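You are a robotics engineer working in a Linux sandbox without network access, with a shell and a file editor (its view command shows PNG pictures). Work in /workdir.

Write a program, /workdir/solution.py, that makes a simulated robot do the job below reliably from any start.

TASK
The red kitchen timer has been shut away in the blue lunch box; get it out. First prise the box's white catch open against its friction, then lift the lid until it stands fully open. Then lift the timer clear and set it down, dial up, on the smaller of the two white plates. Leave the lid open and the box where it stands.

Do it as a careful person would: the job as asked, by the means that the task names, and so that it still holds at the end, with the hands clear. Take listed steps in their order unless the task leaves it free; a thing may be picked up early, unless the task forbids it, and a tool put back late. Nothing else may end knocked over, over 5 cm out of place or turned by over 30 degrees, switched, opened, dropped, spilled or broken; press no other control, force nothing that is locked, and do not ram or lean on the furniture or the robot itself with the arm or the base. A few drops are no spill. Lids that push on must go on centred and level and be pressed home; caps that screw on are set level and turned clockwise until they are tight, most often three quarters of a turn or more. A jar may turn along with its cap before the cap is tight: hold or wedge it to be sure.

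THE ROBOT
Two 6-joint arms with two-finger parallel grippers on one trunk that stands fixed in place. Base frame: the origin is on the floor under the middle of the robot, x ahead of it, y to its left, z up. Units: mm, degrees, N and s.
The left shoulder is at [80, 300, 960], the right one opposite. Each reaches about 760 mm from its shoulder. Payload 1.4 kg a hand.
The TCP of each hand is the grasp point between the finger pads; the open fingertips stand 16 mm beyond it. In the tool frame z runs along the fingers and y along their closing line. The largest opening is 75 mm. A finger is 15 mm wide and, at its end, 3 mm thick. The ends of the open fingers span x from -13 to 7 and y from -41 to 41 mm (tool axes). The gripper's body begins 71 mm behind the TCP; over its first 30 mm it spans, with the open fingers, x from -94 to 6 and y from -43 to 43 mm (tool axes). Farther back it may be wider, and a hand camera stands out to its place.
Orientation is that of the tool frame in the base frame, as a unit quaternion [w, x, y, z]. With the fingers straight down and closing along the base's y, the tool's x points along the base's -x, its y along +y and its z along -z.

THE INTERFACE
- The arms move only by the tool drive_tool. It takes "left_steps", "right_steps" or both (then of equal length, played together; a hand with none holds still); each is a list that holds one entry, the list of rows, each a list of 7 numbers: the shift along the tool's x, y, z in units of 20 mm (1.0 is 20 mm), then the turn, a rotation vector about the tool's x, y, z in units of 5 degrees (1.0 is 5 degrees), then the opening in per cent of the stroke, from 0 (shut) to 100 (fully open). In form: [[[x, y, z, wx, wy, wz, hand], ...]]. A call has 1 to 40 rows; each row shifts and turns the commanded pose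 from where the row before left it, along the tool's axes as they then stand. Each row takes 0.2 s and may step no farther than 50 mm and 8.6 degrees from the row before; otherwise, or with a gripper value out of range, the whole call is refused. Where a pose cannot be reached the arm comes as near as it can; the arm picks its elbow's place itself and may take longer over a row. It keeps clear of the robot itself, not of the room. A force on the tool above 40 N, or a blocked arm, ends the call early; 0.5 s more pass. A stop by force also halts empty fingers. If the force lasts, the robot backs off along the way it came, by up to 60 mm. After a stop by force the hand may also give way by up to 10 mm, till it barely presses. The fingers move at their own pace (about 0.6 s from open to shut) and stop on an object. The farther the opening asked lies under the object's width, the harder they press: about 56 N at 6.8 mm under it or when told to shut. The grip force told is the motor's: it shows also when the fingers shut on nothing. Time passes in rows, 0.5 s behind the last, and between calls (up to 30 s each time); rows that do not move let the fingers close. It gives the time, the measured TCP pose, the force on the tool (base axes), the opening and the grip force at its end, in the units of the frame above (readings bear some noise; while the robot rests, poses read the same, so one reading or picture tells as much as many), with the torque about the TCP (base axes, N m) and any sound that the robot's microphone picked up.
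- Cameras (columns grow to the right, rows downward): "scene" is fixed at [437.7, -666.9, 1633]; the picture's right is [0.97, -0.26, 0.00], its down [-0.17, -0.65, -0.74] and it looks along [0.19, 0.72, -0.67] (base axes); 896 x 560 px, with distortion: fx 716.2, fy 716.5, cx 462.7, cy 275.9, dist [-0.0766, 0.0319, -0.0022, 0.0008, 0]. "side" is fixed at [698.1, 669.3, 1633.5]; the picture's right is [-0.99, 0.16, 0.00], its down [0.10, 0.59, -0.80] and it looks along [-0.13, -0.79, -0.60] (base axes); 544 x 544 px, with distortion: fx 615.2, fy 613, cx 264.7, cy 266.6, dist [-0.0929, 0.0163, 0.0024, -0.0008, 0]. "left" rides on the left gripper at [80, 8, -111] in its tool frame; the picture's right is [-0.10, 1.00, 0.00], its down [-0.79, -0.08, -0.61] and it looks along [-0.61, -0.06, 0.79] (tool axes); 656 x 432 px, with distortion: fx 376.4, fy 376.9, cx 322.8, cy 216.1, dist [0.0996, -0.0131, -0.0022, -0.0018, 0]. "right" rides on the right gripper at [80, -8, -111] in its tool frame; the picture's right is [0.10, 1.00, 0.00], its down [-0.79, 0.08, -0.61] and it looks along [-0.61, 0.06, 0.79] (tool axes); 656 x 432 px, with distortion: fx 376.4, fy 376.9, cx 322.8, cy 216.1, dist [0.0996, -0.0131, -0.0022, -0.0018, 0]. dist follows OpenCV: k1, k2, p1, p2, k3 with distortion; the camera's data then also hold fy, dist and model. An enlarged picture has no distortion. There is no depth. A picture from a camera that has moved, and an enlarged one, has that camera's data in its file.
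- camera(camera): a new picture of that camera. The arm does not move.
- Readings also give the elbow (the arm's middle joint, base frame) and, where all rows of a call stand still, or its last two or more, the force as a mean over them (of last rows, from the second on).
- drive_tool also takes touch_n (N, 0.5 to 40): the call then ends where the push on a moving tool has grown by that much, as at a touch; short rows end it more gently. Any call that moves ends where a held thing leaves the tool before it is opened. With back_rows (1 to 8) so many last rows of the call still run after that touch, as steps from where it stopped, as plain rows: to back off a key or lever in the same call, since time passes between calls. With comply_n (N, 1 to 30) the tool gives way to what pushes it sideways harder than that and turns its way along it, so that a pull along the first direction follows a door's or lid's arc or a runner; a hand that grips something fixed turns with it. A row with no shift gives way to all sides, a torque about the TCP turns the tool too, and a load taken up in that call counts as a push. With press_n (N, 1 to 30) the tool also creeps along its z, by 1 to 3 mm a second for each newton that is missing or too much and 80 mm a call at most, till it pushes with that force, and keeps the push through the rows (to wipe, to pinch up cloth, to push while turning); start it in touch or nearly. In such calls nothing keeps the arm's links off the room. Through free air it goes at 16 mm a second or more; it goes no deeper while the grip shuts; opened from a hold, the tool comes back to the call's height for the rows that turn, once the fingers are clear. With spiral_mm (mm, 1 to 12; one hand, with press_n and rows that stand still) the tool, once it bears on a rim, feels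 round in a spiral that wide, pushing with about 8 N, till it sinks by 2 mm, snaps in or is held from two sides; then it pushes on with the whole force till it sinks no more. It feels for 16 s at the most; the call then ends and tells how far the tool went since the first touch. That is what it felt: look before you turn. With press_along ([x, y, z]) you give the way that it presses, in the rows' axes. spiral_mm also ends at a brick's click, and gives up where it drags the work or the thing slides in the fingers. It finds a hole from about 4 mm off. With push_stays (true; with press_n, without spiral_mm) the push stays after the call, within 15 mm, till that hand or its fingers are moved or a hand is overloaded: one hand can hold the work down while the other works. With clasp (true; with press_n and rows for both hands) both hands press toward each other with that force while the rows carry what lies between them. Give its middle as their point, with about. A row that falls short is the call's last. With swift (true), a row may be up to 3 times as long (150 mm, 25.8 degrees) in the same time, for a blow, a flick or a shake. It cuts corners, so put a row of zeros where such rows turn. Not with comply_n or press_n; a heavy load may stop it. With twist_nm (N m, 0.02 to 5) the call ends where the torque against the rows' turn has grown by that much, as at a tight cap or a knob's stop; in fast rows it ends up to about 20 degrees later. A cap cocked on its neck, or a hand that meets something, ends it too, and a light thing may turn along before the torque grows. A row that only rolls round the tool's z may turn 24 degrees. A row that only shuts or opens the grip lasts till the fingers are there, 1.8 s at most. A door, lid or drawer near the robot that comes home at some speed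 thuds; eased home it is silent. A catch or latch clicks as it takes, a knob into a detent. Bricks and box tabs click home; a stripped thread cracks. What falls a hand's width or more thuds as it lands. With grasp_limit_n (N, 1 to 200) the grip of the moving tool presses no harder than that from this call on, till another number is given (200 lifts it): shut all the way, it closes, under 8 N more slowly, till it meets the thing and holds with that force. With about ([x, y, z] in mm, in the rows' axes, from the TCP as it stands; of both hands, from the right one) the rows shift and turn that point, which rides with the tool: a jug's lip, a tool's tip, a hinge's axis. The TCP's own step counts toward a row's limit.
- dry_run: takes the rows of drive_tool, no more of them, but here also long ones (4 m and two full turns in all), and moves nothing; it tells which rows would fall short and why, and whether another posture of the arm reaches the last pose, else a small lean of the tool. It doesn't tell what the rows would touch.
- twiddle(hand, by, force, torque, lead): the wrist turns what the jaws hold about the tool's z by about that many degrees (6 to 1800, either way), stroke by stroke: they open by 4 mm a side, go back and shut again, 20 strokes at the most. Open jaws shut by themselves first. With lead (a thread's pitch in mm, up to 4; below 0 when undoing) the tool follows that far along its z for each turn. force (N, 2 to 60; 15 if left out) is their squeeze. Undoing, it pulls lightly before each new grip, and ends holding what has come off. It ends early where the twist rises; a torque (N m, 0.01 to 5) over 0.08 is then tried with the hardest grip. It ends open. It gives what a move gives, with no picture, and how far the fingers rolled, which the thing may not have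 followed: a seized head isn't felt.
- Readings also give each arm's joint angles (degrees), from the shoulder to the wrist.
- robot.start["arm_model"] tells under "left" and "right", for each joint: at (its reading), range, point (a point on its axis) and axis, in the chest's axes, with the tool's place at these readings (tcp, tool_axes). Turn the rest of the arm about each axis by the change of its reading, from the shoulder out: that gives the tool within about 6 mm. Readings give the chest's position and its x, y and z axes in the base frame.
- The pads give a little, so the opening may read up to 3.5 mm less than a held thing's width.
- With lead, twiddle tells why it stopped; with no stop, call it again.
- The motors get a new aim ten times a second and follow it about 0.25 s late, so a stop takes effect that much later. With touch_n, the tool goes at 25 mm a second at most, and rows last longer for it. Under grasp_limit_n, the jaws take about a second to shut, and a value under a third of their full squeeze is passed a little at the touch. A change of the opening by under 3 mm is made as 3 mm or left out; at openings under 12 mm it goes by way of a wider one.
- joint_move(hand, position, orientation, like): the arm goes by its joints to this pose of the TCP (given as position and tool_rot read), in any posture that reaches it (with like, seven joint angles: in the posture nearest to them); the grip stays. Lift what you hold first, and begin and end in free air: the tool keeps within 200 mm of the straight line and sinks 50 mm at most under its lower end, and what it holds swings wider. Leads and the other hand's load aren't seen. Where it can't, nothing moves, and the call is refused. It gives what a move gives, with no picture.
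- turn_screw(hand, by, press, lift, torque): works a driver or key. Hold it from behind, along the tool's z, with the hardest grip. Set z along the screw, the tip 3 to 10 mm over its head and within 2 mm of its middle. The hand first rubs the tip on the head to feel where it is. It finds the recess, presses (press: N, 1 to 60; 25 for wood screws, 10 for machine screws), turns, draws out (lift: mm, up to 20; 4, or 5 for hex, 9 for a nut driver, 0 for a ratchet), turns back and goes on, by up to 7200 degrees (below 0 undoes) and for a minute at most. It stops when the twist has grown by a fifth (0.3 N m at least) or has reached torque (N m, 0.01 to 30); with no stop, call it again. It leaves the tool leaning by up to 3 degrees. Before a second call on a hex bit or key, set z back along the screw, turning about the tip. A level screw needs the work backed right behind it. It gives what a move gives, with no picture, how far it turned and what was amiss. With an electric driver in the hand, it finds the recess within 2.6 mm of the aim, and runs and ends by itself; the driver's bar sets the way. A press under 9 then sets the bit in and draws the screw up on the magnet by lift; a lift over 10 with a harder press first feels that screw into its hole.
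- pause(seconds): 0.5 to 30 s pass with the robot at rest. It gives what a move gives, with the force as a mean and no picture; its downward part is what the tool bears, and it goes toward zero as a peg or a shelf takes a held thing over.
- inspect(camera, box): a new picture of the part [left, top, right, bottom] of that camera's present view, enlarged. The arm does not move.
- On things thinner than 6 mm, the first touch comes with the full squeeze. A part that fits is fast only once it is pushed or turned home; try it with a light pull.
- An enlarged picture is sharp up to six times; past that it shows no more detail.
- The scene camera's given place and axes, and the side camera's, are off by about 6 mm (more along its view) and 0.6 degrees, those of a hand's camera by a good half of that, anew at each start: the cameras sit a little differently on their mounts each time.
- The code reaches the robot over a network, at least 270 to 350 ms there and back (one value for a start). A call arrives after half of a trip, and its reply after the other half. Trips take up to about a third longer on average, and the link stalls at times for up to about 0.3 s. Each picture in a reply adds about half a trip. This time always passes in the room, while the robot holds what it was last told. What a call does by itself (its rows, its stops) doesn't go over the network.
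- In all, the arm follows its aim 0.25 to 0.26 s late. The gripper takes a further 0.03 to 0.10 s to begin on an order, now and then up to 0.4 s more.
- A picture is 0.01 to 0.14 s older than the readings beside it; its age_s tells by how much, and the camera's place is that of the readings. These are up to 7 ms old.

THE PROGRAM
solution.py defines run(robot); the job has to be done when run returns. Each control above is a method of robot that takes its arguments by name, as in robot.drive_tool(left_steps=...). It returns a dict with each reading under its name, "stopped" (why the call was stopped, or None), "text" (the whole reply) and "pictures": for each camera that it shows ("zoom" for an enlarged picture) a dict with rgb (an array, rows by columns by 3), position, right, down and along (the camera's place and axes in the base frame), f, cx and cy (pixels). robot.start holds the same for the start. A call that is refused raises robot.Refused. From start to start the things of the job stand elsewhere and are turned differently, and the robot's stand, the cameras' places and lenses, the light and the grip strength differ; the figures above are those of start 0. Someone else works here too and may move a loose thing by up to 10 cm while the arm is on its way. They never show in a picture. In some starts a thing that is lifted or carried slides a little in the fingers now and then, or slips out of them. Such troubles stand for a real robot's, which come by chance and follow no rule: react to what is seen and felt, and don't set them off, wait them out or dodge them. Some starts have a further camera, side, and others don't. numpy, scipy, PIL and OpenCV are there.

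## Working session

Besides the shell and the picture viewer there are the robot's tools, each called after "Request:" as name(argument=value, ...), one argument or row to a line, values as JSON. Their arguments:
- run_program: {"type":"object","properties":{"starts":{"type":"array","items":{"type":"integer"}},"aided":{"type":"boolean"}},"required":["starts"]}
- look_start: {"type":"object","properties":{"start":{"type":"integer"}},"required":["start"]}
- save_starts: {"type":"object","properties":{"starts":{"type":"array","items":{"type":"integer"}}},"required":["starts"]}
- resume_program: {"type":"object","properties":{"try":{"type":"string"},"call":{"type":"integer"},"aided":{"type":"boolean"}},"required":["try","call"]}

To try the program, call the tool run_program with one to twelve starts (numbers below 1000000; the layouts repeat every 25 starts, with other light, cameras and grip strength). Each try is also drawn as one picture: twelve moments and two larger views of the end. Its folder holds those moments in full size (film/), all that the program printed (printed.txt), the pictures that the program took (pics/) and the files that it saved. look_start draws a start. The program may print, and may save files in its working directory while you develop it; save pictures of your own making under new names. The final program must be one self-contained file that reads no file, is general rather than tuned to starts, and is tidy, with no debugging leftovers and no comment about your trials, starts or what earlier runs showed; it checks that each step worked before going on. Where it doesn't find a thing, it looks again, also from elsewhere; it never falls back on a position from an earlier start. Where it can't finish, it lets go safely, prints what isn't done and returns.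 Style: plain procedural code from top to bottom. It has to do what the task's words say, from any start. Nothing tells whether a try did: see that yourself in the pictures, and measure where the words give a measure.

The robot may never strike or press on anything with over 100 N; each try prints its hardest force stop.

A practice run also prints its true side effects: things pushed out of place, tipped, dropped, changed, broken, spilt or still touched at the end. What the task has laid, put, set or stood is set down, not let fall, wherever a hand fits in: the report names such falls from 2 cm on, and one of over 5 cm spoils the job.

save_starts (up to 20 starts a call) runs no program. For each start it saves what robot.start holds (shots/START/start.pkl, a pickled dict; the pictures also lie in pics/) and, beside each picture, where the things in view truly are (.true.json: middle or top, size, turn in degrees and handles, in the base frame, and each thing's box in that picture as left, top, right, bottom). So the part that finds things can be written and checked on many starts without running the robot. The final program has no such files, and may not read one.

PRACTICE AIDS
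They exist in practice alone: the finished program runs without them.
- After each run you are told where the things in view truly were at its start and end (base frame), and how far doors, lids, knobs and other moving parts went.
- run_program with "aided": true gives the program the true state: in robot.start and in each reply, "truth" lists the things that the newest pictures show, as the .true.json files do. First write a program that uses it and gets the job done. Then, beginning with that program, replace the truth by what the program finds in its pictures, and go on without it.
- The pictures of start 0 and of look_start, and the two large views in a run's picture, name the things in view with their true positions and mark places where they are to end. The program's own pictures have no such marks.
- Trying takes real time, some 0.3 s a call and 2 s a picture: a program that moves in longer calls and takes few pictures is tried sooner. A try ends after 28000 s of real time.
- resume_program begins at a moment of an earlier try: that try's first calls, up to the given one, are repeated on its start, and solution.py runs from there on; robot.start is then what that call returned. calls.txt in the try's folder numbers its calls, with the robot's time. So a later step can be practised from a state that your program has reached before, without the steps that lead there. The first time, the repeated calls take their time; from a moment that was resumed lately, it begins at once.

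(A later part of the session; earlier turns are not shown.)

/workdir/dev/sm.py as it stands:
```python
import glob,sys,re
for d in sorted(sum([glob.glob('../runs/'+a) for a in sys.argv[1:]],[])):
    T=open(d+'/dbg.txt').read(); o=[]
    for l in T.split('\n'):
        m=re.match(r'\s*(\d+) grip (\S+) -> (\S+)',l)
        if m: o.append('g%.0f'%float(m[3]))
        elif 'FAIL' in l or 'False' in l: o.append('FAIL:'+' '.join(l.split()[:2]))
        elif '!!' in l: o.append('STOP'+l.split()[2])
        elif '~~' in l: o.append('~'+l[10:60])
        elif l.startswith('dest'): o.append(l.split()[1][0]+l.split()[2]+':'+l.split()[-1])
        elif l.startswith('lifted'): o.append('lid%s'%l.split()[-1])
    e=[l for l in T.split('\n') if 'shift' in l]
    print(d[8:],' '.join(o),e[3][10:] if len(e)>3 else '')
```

Request:
run_program(
  starts=[111,114,115,136,139,140,161,164,165,105,116,100],
  aided=true,
)

```text
start 111: the program ran to its end; ended at 183 s after 106 calls; force stops 0; side effects: none; picture: runs/023_start111/film.png
truly, at the start (base frame, mm): lunch box catch middle [594.0, -120.0, 944.0], turned to 0.0 degrees (shut 0.0, open 70.0); lunch box lid middle [667.0, -120.0, 967.0], turned to -0.0 degrees (shut 0.0, open 105.0); crumby side plate middle [636.0, 140.0, 910.0], turned 48.0 degrees; lunch box middle [670.0, -120.0, 921.0], turned -90.0 degrees
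truly, at the end (base frame, mm): lunch box catch middle [588.0, -124.0, 931.0], turned to 68.0 degrees (shut 0.0, open 70.0); lunch box lid middle [785.0, -118.0, 1010.0], turned to 105.0 degrees (shut 0.0, open 105.0); kitchen timer middle [641.0, 137.0, 923.0], turned -65.0 degrees; crumby side plate middle [636.0, 140.0, 910.0], turned 48.0 degrees; dial middle [641.0, 137.0, 954.0], turned to 0.0 degrees (shut 0.0, open 355.0); lunch box middle [674.0, -121.0, 921.0], turned -88.0 degrees
truly, parts that move: lunch box catch turns from 0 (shut) to 70 (open) degrees: 0 at the start, 0 to 68 on the way, 68 at the end; lunch box lid turns from 0 (shut) to 105 (open) degrees: -0 at the start, -0 to 105 on the way, 105 at the end; cutlery unit drawer slides from 0 (shut) to 565 (open) mm: 0 at the start, 0 to 0 on the way, 0 at the end; dial turns from 0 (shut) to 355 (open) degrees: 0 at the start, 0 to 0 on the way, 0 at the end
Done: the lunch box stands open and the timer is on the small plate.

start 114: the program ran to its end; ended at 178 s after 105 calls; force stops 0; side effects: none; picture: runs/023_start114/film.png
truly, at the start (base frame, mm): lunch box catch middle [594.0, -120.0, 944.0], turned to 0.0 degrees (shut 0.0, open 70.0); lunch box lid middle [667.0, -120.0, 967.0], turned to -0.0 degrees (shut 0.0, open 105.0); crumby side plate middle [616.0, 150.0, 910.0], turned 168.0 degrees; lunch box middle [670.0, -120.0, 921.0], turned -90.0 degrees
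truly, at the end (base frame, mm): lunch box catch middle [590.0, -125.0, 931.0], turned to 69.7 degrees (shut 0.0, open 70.0); lunch box lid middle [787.0, -116.0, 1010.0], turned to 105.0 degrees (shut 0.0, open 105.0); kitchen timer middle [619.0, 149.0, 923.0], turned -90.0 degrees; crumby side plate middle [616.0, 151.0, 910.0], turned 167.0 degrees; dial middle [619.0, 149.0, 954.0], turned to 0.1 degrees (shut 0.0, open 355.0); lunch box middle [676.0, -121.0, 921.0], turned -88.0 degrees; used mug middle [835.0, -375.0, 947.0], turned 110.0 degrees
truly, parts that move: lunch box catch turns from 0 (shut) to 70 (open) degrees: 0 at the start, 0 to 69.7 on the way, 69.7 at the end; lunch box lid turns from 0 (shut) to 105 (open) degrees: -0 at the start, -0 to 105 on the way, 105 at the end; cutlery unit drawer slides from 0 (shut) to 565 (open) mm: 0 at the start, 0 to 0 on the way, 0 at the end; dial turns from 0 (shut) to 355 (open) degrees: 0 at the start, 0 to 0.2 on the way, 0.1 at the end
Done: the lunch box stands open and the timer is on the small plate.

start 115: the program ran to its end; ended at 189 s after 109 calls; force stops 0; side effects: none; picture: runs/023_start115/film.png
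truly, at the start (base frame, mm): lunch box catch middle [594.0, -120.0, 944.0], turned to 0.0 degrees (shut 0.0, open 70.0); lunch box lid middle [667.0, -120.0, 967.0], turned to -0.0 degrees (shut 0.0, open 105.0); crumby side plate middle [624.0, 152.0, 910.0], turned -85.0 degrees; lunch box middle [670.0, -120.0, 921.0], turned -90.0 degrees
truly, at the end (base frame, mm): lunch box catch middle [587.0, -122.0, 931.0], turned to 69.2 degrees (shut 0.0, open 70.0); lunch box lid middle [785.0, -118.0, 1010.0], turned to 105.0 degrees (shut 0.0, open 105.0); kitchen timer middle [629.0, 156.0, 923.0], turned -63.0 degrees; crumby side plate middle [624.0, 152.0, 910.0], turned -85.0 degrees; dial middle [629.0, 156.0, 954.0], turned to 0.3 degrees (shut 0.0, open 355.0); lunch box middle [673.0, -120.0, 921.0], turned -89.0 degrees
truly, parts that move: lunch box catch turns from 0 (shut) to 70 (open) degrees: 0 at the start, 0 to 69.2 on the way, 69.2 at the end; lunch box lid turns from 0 (shut) to 105 (open) degrees: -0 at the start, -0 to 105 on the way, 105 at the end; cutlery unit drawer slides from 0 (shut) to 565 (open) mm: 0 at the start, 0 to 0 on the way, 0 at the end; dial turns from 0 (shut) to 355 (open) degrees: 0 at the start, 0 to 0.3 on the way, 0.3 at the end
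Done: the lunch box stands open and the timer is on the small plate.

start 136: the program ran to its end; ended at 191 s after 105 calls; force stops 0; side effects: none; picture: runs/023_start136/film.png
truly, at the start (base frame, mm): lunch box catch middle [594.0, -120.0, 944.0], turned to 0.0 degrees (shut 0.0, open 70.0); lunch box lid middle [667.0, -120.0, 967.0], turned to -0.0 degrees (shut 0.0, open 105.0); crumby side plate middle [636.0, 140.0, 910.0], turned 48.0 degrees; lunch box middle [670.0, -120.0, 921.0], turned -90.0 degrees
truly, at the end (base frame, mm): lunch box catch middle [592.0, -121.0, 931.0], turned to 69.0 degrees (shut 0.0, open 70.0); lunch box lid middle [789.0, -119.0, 1010.0], turned to 105.0 degrees (shut 0.0, open 105.0); kitchen timer middle [616.0, 127.0, 923.0], turned -64.0 degrees; crumby side plate middle [636.0, 140.0, 910.0], turned 48.0 degrees; dial middle [616.0, 127.0, 954.0], turned to 0.3 degrees (shut 0.0, open 355.0); lunch box middle [677.0, -120.0, 921.0], turned -89.0 degrees
truly, parts that move: lunch box catch turns from 0 (shut) to 70 (open) degrees: 0 at the start, 0 to 69 on the way, 69 at the end; lunch box lid turns from 0 (shut) to 105 (open) degrees: -0 at the start, -0 to 105 on the way, 105 at the end; cutlery unit drawer slides from 0 (shut) to 565 (open) mm: 0 at the start, 0 to 0 on the way, 0 at the end; dial turns from 0 (shut) to 355 (open) degrees: 0 at the start, 0 to 0.3 on the way, 0.3 at the end
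Done: the lunch box stands open and the timer is on the small plate.

start 139: the program ran to its end; ended at 188 s after 106 calls; force stops 0; side effects: none; picture: runs/023_start139/film.png
truly, at the start (base frame, mm): lunch box catch middle [594.0, -120.0, 944.0], turned to 0.0 degrees (shut 0.0, open 70.0); lunch box lid middle [667.0, -120.0, 967.0], turned to -0.0 degrees (shut 0.0, open 105.0); crumby side plate middle [616.0, 150.0, 910.0], turned 168.0 degrees; lunch box middle [670.0, -120.0, 921.0], turned -90.0 degrees
truly, at the end (base frame, mm): lunch box catch middle [589.0, -121.0, 931.0], turned to 69.5 degrees (shut 0.0, open 70.0); lunch box lid middle [786.0, -120.0, 1010.0], turned to 105.0 degrees (shut 0.0, open 105.0); kitchen timer middle [624.0, 150.0, 923.0], turned -65.0 degrees; crumby side plate middle [616.0, 150.0, 910.0], turned 167.0 degrees; dial middle [624.0, 150.0, 954.0], turned to 0.1 degrees (shut 0.0, open 355.0); lunch box middle [675.0, -120.0, 921.0], turned -90.0 degrees; used mug middle [835.0, -375.0, 947.0], turned 110.0 degrees
truly, parts that move: lunch box catch turns from 0 (shut) to 70 (open) degrees: 0 at the start, 0 to 69.5 on the way, 69.5 at the end; lunch box lid turns from 0 (shut) to 105 (open) degrees: -0 at the start, -0 to 105 on the way, 105 at the end; cutlery unit drawer slides from 0 (shut) to 565 (open) mm: 0 at the start, 0 to 0 on the way, 0 at the end; dial turns from 0 (shut) to 355 (open) degrees: 0 at the start, 0 to 0.1 on the way, 0.1 at the end
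Done: the lunch box stands open and the timer is on the small plate.

start 140: the program ran to its end; ended at 190 s after 110 calls; force stops 0; side effects: none; picture: runs/023_start140/film.png
truly, at the start (base frame, mm): lunch box catch middle [594.0, -120.0, 944.0], turned to 0.0 degrees (shut 0.0, open 70.0); lunch box lid middle [667.0, -120.0, 967.0], turned to -0.0 degrees (shut 0.0, open 105.0); crumby side plate middle [624.0, 152.0, 910.0], turned -85.0 degrees; lunch box middle [670.0, -120.0, 921.0], turned -90.0 degrees
truly, at the end (base frame, mm): lunch box catch middle [588.0, -121.0, 931.0], turned to 69.1 degrees (shut 0.0, open 70.0); lunch box lid middle [786.0, -117.0, 1010.0], turned to 105.0 degrees (shut 0.0, open 105.0); kitchen timer middle [629.0, 156.0, 923.0], turned -63.0 degrees; crumby side plate middle [624.0, 152.0, 910.0], turned -85.0 degrees; dial middle [629.0, 156.0, 954.0], turned to 0.0 degrees (shut 0.0, open 355.0); lunch box middle [674.0, -119.0, 921.0], turned -89.0 degrees
truly, parts that move: lunch box catch turns from 0 (shut) to 70 (open) degrees: 0 at the start, 0 to 69.1 on the way, 69.1 at the end; lunch box lid turns from 0 (shut) to 105 (open) degrees: -0 at the start, -0 to 105 on the way, 105 at the end; cutlery unit drawer slides from 0 (shut) to 565 (open) mm: 0 at the start, 0 to 0 on the way, 0 at the end; dial turns from 0 (shut) to 355 (open) degrees: 0 at the start, 0 to 0 on the way, 0 at the end
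Done: the lunch box stands open and the timer is on the small plate.

start 161: the program ran to its end; ended at 135 s after 73 calls; force stops 0; side effects: none; picture: runs/023_start161/film.png
truly, at the start (base frame, mm): lunch box catch middle [594.0, -120.0, 944.0], turned to 0.0 degrees (shut 0.0, open 70.0); lunch box lid middle [667.0, -120.0, 967.0], turned to -0.0 degrees (shut 0.0, open 105.0); crumby side plate middle [636.0, 140.0, 910.0], turned 48.0 degrees; lunch box middle [670.0, -120.0, 921.0], turned -90.0 degrees
truly, at the end (base frame, mm): lunch box catch middle [588.0, -123.0, 931.0], turned to 69.5 degrees (shut 0.0, open 70.0); lunch box lid middle [785.0, -119.0, 1010.0], turned to 105.0 degrees (shut 0.0, open 105.0); kitchen timer middle [618.0, 128.0, 923.0], turned -67.0 degrees; crumby side plate middle [636.0, 140.0, 910.0], turned 48.0 degrees; dial middle [618.0, 128.0, 954.0], turned to 0.0 degrees (shut 0.0, open 355.0); lunch box middle [673.0, -121.0, 921.0], turned -89.0 degrees
truly, parts that move: lunch box catch turns from 0 (shut) to 70 (open) degrees: 0 at the start, 0 to 69.5 on the way, 69.5 at the end; lunch box lid turns from 0 (shut) to 105 (open) degrees: -0 at the start, -0 to 105 on the way, 105 at the end; cutlery unit drawer slides from 0 (shut) to 565 (open) mm: 0 at the start, 0 to 0 on the way, 0 at the end; dial turns from 0 (shut) to 355 (open) degrees: 0 at the start, 0 to 0 on the way, 0 at the end
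Done: the lunch box stands open and the timer is on the small plate.

start 164: the program ran to its end; ended at 182 s after 113 calls; force stops 0; side effects: none; picture: runs/023_start164/film.png
truly, at the start (base frame, mm): lunch box catch middle [594.0, -120.0, 944.0], turned to 0.0 degrees (shut 0.0, open 70.0); lunch box lid middle [667.0, -120.0, 967.0], turned to -0.0 degrees (shut 0.0, open 105.0); crumby side plate middle [616.0, 150.0, 910.0], turned 168.0 degrees; lunch box middle [670.0, -120.0, 921.0], turned -90.0 degrees
truly, at the end (base frame, mm): lunch box catch middle [593.0, -120.0, 931.0], turned to 69.3 degrees (shut 0.0, open 70.0); lunch box lid middle [790.0, -117.0, 1010.0], turned to 105.0 degrees (shut 0.0, open 105.0); kitchen timer middle [621.0, 148.0, 923.0], turned -64.0 degrees; crumby side plate middle [616.0, 150.0, 910.0], turned 168.0 degrees; dial middle [621.0, 148.0, 954.0], turned to 0.1 degrees (shut 0.0, open 355.0); lunch box middle [679.0, -119.0, 921.0], turned -89.0 degrees
truly, parts that move: lunch box catch turns from 0 (shut) to 70 (open) degrees: 0 at the start, 0 to 69.3 on the way, 69.3 at the end; lunch box lid turns from 0 (shut) to 105 (open) degrees: -0 at the start, -0 to 105 on the way, 105 at the end; cutlery unit drawer slides from 0 (shut) to 565 (open) mm: 0 at the start, 0 to 0 on the way, 0 at the end; dial turns from 0 (shut) to 355 (open) degrees: 0 at the start, 0 to 0.1 on the way, 0.1 at the end
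Done: the lunch box stands open and the timer is on the small plate.

start 165: the program ran to its end; ended at 188 s after 112 calls; force stops 0; side effects: none; picture: runs/023_start165/film.png
truly, at the start (base frame, mm): lunch box catch middle [594.0, -120.0, 944.0], turned to 0.0 degrees (shut 0.0, open 70.0); lunch box lid middle [667.0, -120.0, 967.0], turned to -0.0 degrees (shut 0.0, open 105.0); crumby side plate middle [624.0, 152.0, 910.0], turned -85.0 degrees; lunch box middle [670.0, -120.0, 921.0], turned -90.0 degrees
truly, at the end (base frame, mm): lunch box catch middle [586.0, -123.0, 931.0], turned to 68.2 degrees (shut 0.0, open 70.0); lunch box lid middle [784.0, -119.0, 1010.0], turned to 105.0 degrees (shut 0.0, open 105.0); kitchen timer middle [627.0, 154.0, 923.0], turned -60.0 degrees; crumby side plate middle [624.0, 152.0, 910.0], turned -85.0 degrees; dial middle [627.0, 154.0, 954.0], turned to 0.2 degrees (shut 0.0, open 355.0); lunch box middle [672.0, -121.0, 921.0], turned -89.0 degrees; used mug middle [835.0, -375.0, 947.0], turned 110.0 degrees
truly, parts that move: lunch box catch turns from 0 (shut) to 70 (open) degrees: 0 at the start, 0 to 68.2 on the way, 68.2 at the end; lunch box lid turns from 0 (shut) to 105 (open) degrees: -0 at the start, -0 to 105 on the way, 105 at the end; cutlery unit drawer slides from 0 (shut) to 565 (open) mm: 0 at the start, 0 to 0 on the way, 0 at the end; dial turns from 0 (shut) to 355 (open) degrees: 0 at the start, 0 to 0.2 on the way, 0.2 at the end
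Done: the lunch box stands open and the timer is on the small plate.

start 105: the program ran to its end; ended at 146 s after 78 calls; force stops 0; side effects: none; picture: runs/023_start105/film.png
truly, at the start (base frame, mm): lunch box catch middle [594.0, -120.0, 944.0], turned to 0.0 degrees (shut 0.0, open 70.0); lunch box lid middle [667.0, -120.0, 967.0], turned to -0.0 degrees (shut 0.0, open 105.0); crumby side plate middle [616.0, 143.0, 910.0], turned -109.0 degrees; lunch box middle [670.0, -120.0, 921.0], turned -90.0 degrees
truly, at the end (base frame, mm): lunch box catch middle [586.0, -123.0, 931.0], turned to 70.0 degrees (shut 0.0, open 70.0); lunch box lid middle [784.0, -118.0, 1010.0], turned to 105.0 degrees (shut 0.0, open 105.0); kitchen timer middle [603.0, 135.0, 923.0], turned -66.0 degrees; crumby side plate middle [616.0, 143.0, 910.0], turned -109.0 degrees; dial middle [603.0, 135.0, 954.0], turned to 0.1 degrees (shut 0.0, open 355.0); lunch box middle [672.0, -121.0, 921.0], turned -89.0 degrees
truly, parts that move: lunch box catch turns from 0 (shut) to 70 (open) degrees: 0 at the start, 0 to 70 on the way, 70 at the end; lunch box lid turns from 0 (shut) to 105 (open) degrees: -0 at the start, -0 to 105 on the way, 105 at the end; cutlery unit drawer slides from 0 (shut) to 565 (open) mm: 0 at the start, 0 to 0 on the way, 0 at the end; dial turns from 0 (shut) to 355 (open) degrees: 0 at the start, 0 to 0.1 on the way, 0.1 at the end
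Done: the lunch box stands open and the timer is on the small plate.

start 116: the program ran to its end; ended at 133 s after 70 calls; force stops 0; side effects: none; picture: runs/023_start116/film.png
truly, at the start (base frame, mm): lunch box catch middle [544.0, -120.0, 944.0], turned to 0.0 degrees (shut 0.0, open 70.0); lunch box lid middle [617.0, -120.0, 967.0], turned to -0.0 degrees (shut 0.0, open 105.0); crumby side plate middle [610.0, 118.0, 910.0], turned 87.0 degrees; lunch box middle [620.0, -120.0, 921.0], turned -90.0 degrees; used mug middle [785.0, -375.0, 947.0], turned 110.0 degrees; cutlery unit drawer middle [748.0, -80.0, 777.0], slid to 0.0 (shut 0.0, open 565.0)
truly, at the end (base frame, mm): lunch box catch middle [536.0, -123.0, 931.0], turned to 68.1 degrees (shut 0.0, open 70.0); lunch box lid middle [734.0, -119.0, 1010.0], turned to 105.0 degrees (shut 0.0, open 105.0); kitchen timer middle [602.0, 114.0, 923.0], turned -68.0 degrees; crumby side plate middle [610.0, 118.0, 910.0], turned 87.0 degrees; dial middle [602.0, 114.0, 954.0], turned to 0.0 degrees (shut 0.0, open 355.0); lunch box middle [622.0, -121.0, 921.0], turned -89.0 degrees; used mug middle [785.0, -375.0, 947.0], turned 110.0 degrees
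truly, parts that move: lunch box catch turns from 0 (shut) to 70 (open) degrees: 0 at the start, 0 to 68.1 on the way, 68.1 at the end; lunch box lid turns from 0 (shut) to 105 (open) degrees: -0 at the start, -0 to 105 on the way, 105 at the end; cutlery unit drawer slides from 0 (shut) to 565 (open) mm: 0 at the start, 0 to 0 on the way, 0 at the end; dial turns from 0 (shut) to 355 (open) degrees: 0 at the start, 0 to 0 on the way, 0 at the end
Done: the lunch box stands open and the timer is on the small plate.

start 100: the program ran to its end; ended at 137 s after 72 calls; force stops 0; side effects: none; picture: runs/023_start100/film.png
truly, at the start (base frame, mm): lunch box catch middle [594.0, -220.0, 944.0], turned to 0.0 degrees (shut 0.0, open 70.0); lunch box lid middle [667.0, -220.0, 967.0], turned to -0.0 degrees (shut 0.0, open 105.0); crumby side plate middle [671.0, 63.0, 910.0], turned 171.0 degrees; lunch box middle [670.0, -220.0, 921.0], turned -90.0 degrees; cutlery unit drawer middle [798.0, -180.0, 777.0], slid to 0.0 (shut 0.0, open 565.0)
truly, at the end (base frame, mm): lunch box catch middle [588.0, -221.0, 931.0], turned to 69.6 degrees (shut 0.0, open 70.0); lunch box lid middle [785.0, -219.0, 1010.0], turned to 105.0 degrees (shut 0.0, open 105.0); kitchen timer middle [664.0, 62.0, 923.0], turned -66.0 degrees; crumby side plate middle [671.0, 63.0, 910.0], turned 171.0 degrees; lunch box middle [674.0, -220.0, 921.0], turned -90.0 degrees; dial middle [664.0, 62.0, 954.0], turned to 0.0 degrees (shut 0.0, open 355.0)
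truly, parts that move: lunch box catch turns from 0 (shut) to 70 (open) degrees: 0 at the start, 0 to 69.6 on the way, 69.6 at the end; lunch box lid turns from 0 (shut) to 105 (open) degrees: -0 at the start, -0 to 105 on the way, 105 at the end; cutlery unit drawer slides from 0 (shut) to 565 (open) mm: 0 at the start, 0 to 0 on the way, 0 at the end; dial turns from 0 (shut) to 355 (open) degrees: 0 at the start, 0 to 0 on the way, 0 at the end
Done: the lunch box stands open and the timer is on the small plate.
```

```bash
cd /workdir/dev; python3 sm.py '023*'; sed -n '/lifted/,$p' ../runs/023_start136/dbg.txt | cut -c1-200; sed -n '/lifted/,$p' ../runs/023_start114/dbg.txt | cut -c1-200
```

```text
023_start100 g39 g57 g39 g57 lid0.1 r58:15 g61 r58:15 r58:15 g75 [  5.  -15.5   0.9   2.4   0.4  -3.1]
023_start105 g39 g57 g40 g57 lid-0.8 r58:21 g61 r58:21 r58:21 g75 [19.4 -4.4  0.7  1.8 -0.4  4.8]
023_start111 g39 g57 g39 g57 lid-1.2 r58:33 g61 r58:33 r58:33 g75 l58:0 g61 l46:0 l46:0 g75 [12.4  4.4 -2.4  1.4  1.9 -1.1]
023_start114 g40 g56 g40 g56 lid-0.6 r58:33 g61 r58:33 STOP57 r58:33 g75 l58:0 g61 l46:0 l46:0 g75 [-9.8 -1.4  2.7 -1.3  0.8 -2. ]
023_start115 g40 g57 g40 g56 lid-0.3 r58:39 g61 r58:39 r58:39 g75 l58:0 g61 l46:0 l46:0 g75 [-9.5 -9.6  2.  -1.7  0.  -3.6]
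023_start116 g40 g57 g39 g57 lid-1.0 r58:18 g61 r58:18 r58:18 g75 [-25.   -9.4   1.5  -4.7   0.3  -0. ]
023_start136 g39 g57 g40 g57 lid-1.8 r58:33 g61 STOP54 r58:33 g75 r58:33 g61 r58:33 r58:33 g75 [ 4.  -8.  -2.8  1.3  1.1 -1.8]
023_start139 g40 g57 g39 g57 lid-1.3 r58:33 g61 r58:33 r58:33 g75 l58:0 g61 l46:0 l46:0 g75 [-6.6 -1.   1.6 -1.1  0.7 -0.8]
023_start140 g39 g57 g40 g57 lid-1.0 r58:42 g61 r58:42 r58:42 g75 l58:0 g61 l46:0 l46:0 g75 [ 3.5 -6.4  0.5 -2.7 -1.9 -5.9]
023_start161 g39 g57 g39 g57 lid0.7 r58:30 g61 r58:30 r58:30 g75 [ 26.1 -14.   -0.    2.1   1.2  -0.9]
023_start164 g40 g57 g40 g57 lid-1.3 r58:33 g61 r58:33 r58:33 g75 l58:0 g61 l46:0 l46:0 g75 [ 2.3 -1.5  2.2 -1.1  1.4 -0.9]
023_start165 g40 g57 g40 g56 lid-1.3 r58:39 g61 r58:39 r58:39 g75 l58:0 g61 l46:0 l46:0 g75 [-15.5  -5.9   0.7  -1.9   0.2  -3.6]
lifted, drift -1.8
 39 see_open_box ok [ 8.7  4.8 -2.4 -0.3 -1.  -0.2  3.1] [61 46  1] 108 c=69 l=105 box=[677, -120, 921, -89] tim=[677, -120, 921, -89] pl=[636, 140, 910, 48]
 44 glance plate_in_room scene [633.1 134.5 900. ] [1.1 0.5 1. ] [100]
 44 see_plate ok [-30.4 -10.4  64.2   0.   -8.   -0. ] [25] [634.5 129.9 904.3] c=69 l=105 box=[677, -120, 921, -89] tim=[677, -120, 921, -89] pl=[636, 140, 910, 48]
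    shift [ 5.7  1.4 -2.9  2.2  1.3 -1.6]
 48 see_timer ok [-6.3  0.5 -2.4] [98] [ 670.6 -129.   901.6] 
dest right 58 [606.8 115.3 906. ] off 33
 51 see_timer ok [1.4 1.5 0.1] [100] [ 672.  -127.5  901.6] 
 53 grip 0 -> 61.2 [ 672.2 -129.   939.6] p58 y15 F [-7.1, -1.8, -0.7]
  !! call 54 stopped in row 6 (right hand): the held thing left the tool; the commanded pose is now the measured one time: 100.9 | left_position: [396.8, 299.4, 886.0] | left_tool_rot: [0.0, 0.005, 1.
 55 glance plate_in_room scene [633.5 134.9 900. ] [-2.5  4.9  1. ] [81]
dest right 58 [606.8 115.3 906. ] off 33
 56 grip 75.0 -> 74.8 [ 673.  -129.3  983. ] p58 y15 F [-1.3, -0.3, -0.1]
 61 glance plate_in_room scene [633.1 134.5 900. ] [1.1 4.5 1. ] [100]
 61 see_plate ok [-34.4  -5.8  62.2   0.5  -5.1  -0. ] [20] [632.8 135.6 899.3] c=69 l=105 box=[677, -120, 921, -89] tim=[669, -126, 921, -85] pl=[636, 140, 910, 48]
    shift [ 5.   1.5 -2.6  2.1  1.5 -1.4]
 64 see_timer ok [-10.1  -5.1  -1.9] [100] [ 663.  -134.4  902.1] 
dest right 58 [606.8 115.3 906. ] off 33
 67 see_timer ok [0.1 0.1 0.3] [96] [ 663.1 -134.3  902.4] 
 69 grip 0 -> 60.8 [ 663.4 -134.4  941.2] p58 y16 F [1.0, 1.3, 0.3]
 73 glance plate_in_room scene [633.2 134.8 900. ] [ 5.2 -3.2  1. ] [82]
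dest right 58 [606.8 115.3 906. ] off 33
 75 glance plate_in_room scene [632.9 134.5 900. ] [ 4.9 -3.5  1. ] [85]
dest right 58 [606.8 115.3 906. ] off 33
 79 grip 75.0 -> 74.9 [611.8 119.3 946.3] p60 y37 F [-0.6, -0.1, -0.5]
 89 glance plate_in_room scene [633.2 134.3 900. ] [ 1.2 -3.7  1. ] [100]
 89 see_plate ok [ 37.   36.4 -32.4 -13.5   8.5  -0. ] [28] [634.4 134.3 900.5] c=69 l=105 box=[677, -120, 921, -89] tim=[616, 127, 923, -64] pl=[636, 140, 910, 48]
    shift [ 5.7  1.1 -2.4  2.3  1.1 -1.8]
 92 see_timer ok [0.8 0.9 1.1] [100] [611.9 121.  905.1] 
calibrate left True [-2.6 -0.1  6.7] [61 66]
100 glance plate_in_room scene [633.2 134.3 900. ] [ 1.2 -3.7  1. ] [100]
100 see_plate ok [18.9 -3.1 16.4 -1.1 -2.4  0. ] [48] [635.2 141.2 895.1] c=69 l=105 box=[677, -120, 921, -89] tim=[616, 127, 923, -64] pl=[636, 140, 910, 48]
    shift [-4.8  1.   1.9 -0.7 -1.   0.4]
103 see_timer ok [ 1.3  0.9 -0.4] [100] [613.2 121.9 904.8] 
calls 105 time 190.4
lifted, drift -0.6
 40 see_open_box ok [ 2.6  3.1 -0.3 -0.1  0.3  0.9  3.8] [48 49 15] 109 c=70 l=105 box=[675, -121, 921, -88] tim=[675, -121, 921, -88] pl=[616, 150, 910, 168]
 44 glance plate_in_room scene [610.6 152.3 900. ] [ 2.6 -1.7  1. ] [85]
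 44 see_plate ok [-88.1   0.7  -6.    0.2   0.5  -0. ] [2] [611.9 146.5 903.9] c=70 l=105 box=[675, -121, 921, -88] tim=[675, -121, 921, -88] pl=[616, 150, 910, 168]
    shift [-9.6  6.9  0.9 -0.8  0.9 -2.4]
 47 see_timer ok [-2.7  4.2 -2.9] [98] [ 666.8 -120.   901.1] 
dest right 58 [585. 132. 906.] off 33
 50 see_timer ok [2.1 0.6 0.3] [96] [ 668.9 -119.4  901.4] 
 52 grip 0 -> 61.2 [ 669.6 -118.6  940.5] p58 y17 F [-1.8, -1.0, 0.4]
 56 glance plate_in_room scene [610.2 155.2 900. ] [-1.8 -2.8  1. ] [57]
dest right 58 [585. 132. 906.] off 33
  !! call 57 stopped in row 13 (right hand): the held thing left the tool; the commanded pose is now the measured one time: 103.7 | left_position: [400.0, 299.5, 884.9] | left_tool_rot: [0.006, 0.006,
 59 glance plate_in_room side [610.7 144.9 900. ] [-5.3  2.9  1. ] [74]
dest right 58 [585. 132. 906.] off 33
 60 grip 75.0 -> 74.9 [ 595.1   48.5 1025.8] p63 y33 F [2.5, 0.5, 1.6]
 65 glance plate_in_room scene [610.8 153.1 900. ] [-1.2 -0.9  1. ] [77]
 65 see_plate ok [-42.3  16.  -40.9  -0.   -0.3   0. ] [6] [609.9 152.6 900.1] c=70 l=105 box=[676, -121, 921, -88] tim=[577, 14, 917, -104] pl=[616, 151, 910, 167]
    shift [-11.4   9.9   0.6  -0.8   1.5  -2.2]
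 69 see_timer ok [-19.1 -31.6  -8.5] [95] [576.   17.  895.5] 
calibrate left True [-2.  -4.2  4. ] [63 60]
 77 glance plate_in_room scene [610.8 154.2 900. ] [-5.2 -3.8  1. ] [88]
 77 see_plate ok [-11.8 -27.9   5.9   4.6  26.   -0. ] [11] [620.7 142.8 919.6] c=70 l=105 box=[676, -121, 921, -88] tim=[577, 14, 917, -104] pl=[616, 151, 910, 167]
    shift [  9.3 -10.6  -2.8   4.1   2.7  -1.7]
 80 see_timer ok [-3.7 -1.6  5.5] [98] [572.3  15.5 901. ] 
dest left 58 [610.5 153.  906. ] off 0
 83 see_timer ok [ 0.5 -1.4  0.8] [86] [572.7  14.1 901.8] 
 85 grip 0 -> 61.2 [573.4  13.3 940.1] p46 y-29 F [-1.7, 2.5, -0.8]
 89 glance plate_in_room side [611.1 145.2 900. ] [-4.9 -0.8  1. ] [100]
dest left 46 [610.5 153.  906. ] off 0
 91 glance plate_in_room scene [610.6 153.2 900. ] [-1.4 -4.8  1. ] [86]
dest left 46 [610.5 153.  906. ] off 0
 95 grip 75.0 -> 74.9 [614.3 151.7 943.7] p46 y-15 F [-6.2, 0.9, -0.4]
100 glance plate_in_room scene [610.8 153.6 900. ] [-5.2 -0.4  1. ] [100]
100 see_plate ok [ 17.6   2.1  37.8   0.2 -10.3  -0. ] [47] [611.  155.8 900.9] c=70 l=105 box=[676, -121, 921, -88] tim=[619, 149, 923, -90] pl=[616, 151, 910, 167]
    shift [  8.6 -13.3  -3.9   4.1   2.7  -1.9]
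103 see_timer ok [ 4.5 -2.2 -3.3] [100] [618.7 149.4 900.7] 
calls 105 time 178.3
```

```bash
cd /workdir/dev; python3 - <<'E'
import ast,collections
src=open('main.py').read(); t=ast.parse(src)
loads=collections.Counter(n.id for n in ast.walk(t) if isinstance(n,ast.Name) and isinstance(n.ctx,ast.Load))
for n in t.body:
    names=[]
    if isinstance(n,(ast.FunctionDef,ast.ClassDef)): names=[n.name]
    elif isinstance(n,ast.Assign): names=[x.id for tg in n.targets for x in ast.walk(tg) if isinstance(x,ast.Name)]
    elif isinstance(n,(ast.Import,ast.ImportFrom)): names=[a.asname or a.name for a in n.names]
    for k in names:
        if not loads[k]: print('unused',k)
    if isinstance(n,ast.FunctionDef):
        st={x.id for x in ast.walk(n) if isinstance(x,ast.Name) and isinstance(x.ctx,ast.Store)}|{a.arg for a in n.args.args}
        ld={x.id for x in ast.walk(n) if isinstance(x,ast.Name) and isinstance(x.ctx,ast.Load)}
        for k in st-ld-{'_'}: print('unused local',n.name,k)
for i,l in enumerate(src.split('\n'),1):
    if len(l)>120: print(i,len(l),l)
E
```

```text
unused run
91 121 CATCH = np.array([[x, y, z] for x, z in ((-79.6, 27.8), (-79.3, 58.8), (-70.3, 58.8), (-76.5, 27.8)) for y in (-20, 20)])
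166 122            "points": carry(chest, np.array(model["point"])[JOINTS]), "axes": axes / np.linalg.norm(axes, axis=1)[:, None],
211 125         count = int(np.ceil(max(np.linalg.norm(change[:3]) / step, np.linalg.norm(change[3:]) / min(5.0, step / 1.5), 1e-6)))
244 127         count = int(np.ceil(max(abs(travel).max() / 8, np.linalg.norm(change[:3]) / 45, np.linalg.norm(change[3:]) / 8, 1e-6)))
248 127             rows.append(np.r_[local[:3, 3] / 20, turn_vector(local[:3, :3]) / 5, 100 * arm["opening"] / FULL_OPENING].tolist())
254 124         arm["bias"] = np.clip(arm["bias"] + miss * np.interp(size, [0.5, 1.2], [0.55, 0.9]) / max(1, size / 2.5), -3.5, 3.5)
287 148     move(arm, [leaning(arm, back, pitch_of(here), heading(here)), leaning(arm, (back + rest[:3, 3]) / 2 + [0, 0, 15], 30, heading(here) / 2), rest])
311 123     matrix = np.array([[picture["f"], 0, picture["cx"]], [0, picture.get("fy", picture["f"]), picture["cy"]], [0, 0, 1.0]])
402 123     return blend[found], (pixels + normals * offset[:, None])[found], normals[found], max(inside.sum(), len(inside) / 2, 1)
415 128         values = values + least_squares(lambda step: np.concatenate(misses(values + step) + [(values + step - start) / spread]),
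494 140     contrasts = np.nan_to_num([slid(inner) - slid(outer) for inner, outer in zip(circle(PLATE_RADIUS - 8, 0), circle(PLATE_RADIUS + 8, 0))])
582 143     values, (share,) = fit_pose(picture, [(lambda values: cap + values, red, 2)], [20, 20, 20], cap.mean(axis=0), 130, reaches=(9, 6, 4, 3, 2))
595 130     """Paint the red parts of a resting timer and slide them over the picture. Gives the best likeness, its pixel and the lean."""
601 134     _, likeness, _, corner = cv2.minMaxLoc(cv2.matchTemplate(cv2.getRectSubPix(red, (241, 241), pixel), painted, cv2.TM_CCORR_NORMED))
690 123         move(arm, [box @ catch_swing(part) @ held for part in np.linspace(0, stroke, int(stroke / 3) + 2)[1:]], free=False)
708 129     path = [prop(angle, LID_TAB, along, pitch) for angle, along, pitch in ((0, 20, 55), (8, 20, 55), (12, 17, 64), (16, 15, 74))]
709 122     path += [prop(angle, LID_RIM, np.interp(angle, [20, 25, 45, 65], [6, 8.5, 15, 22]), 80) for angle in range(20, 86, 5)]
754 130     return leaning(arm, foot + [0, 0, TIMER_GRIP + rise], pitch, bearing(arm, foot)) @ frame([0, 0, 0], turn([0, 0, arm["roll"]]))
765 123     """The plate's new place where the fixed cameras show that it has moved, by more than they differ; else the old one."""
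803 135     """The roomiest place between box and plate that both arms reach, no nearer to the worktop's edge than the box's front; or None."""
807 137     room = np.array([min(-cv2.pointPolygonTest(hull, (float(spot[0]), float(spot[1])), True) - 10, level_gap(spot, plate) - PLATE_RADIUS)
811 125         if room[index] > 44 and reaches(arm, hold_pose(arm, spot, pitch)) and all(hold_pitch(other, spot) for other in arms):
853 126     """Hand pose across the body of a timer that leans, or on the two ends of one that lies; None where it is out of reach."""
867 129     """Grip a timer that leans or lies and lift it far enough to be rolled. Gives the place of its foot once upright, or None."""
913 121             path.insert(0, hover_pose(arm, carry(box, [min(x, local[0]), np.clip(y, -158, 158), local[2]]), pitch, rise))
922 132     """Pose of the timer as the hand's camera shows it: where it is expected, where the fixed cameras see it, or in box or plate."""
952 125         able = [other for other in arms if (hold_pitch(other, foot) if standing else fallen_grasp(other, timer)) is not None]
```

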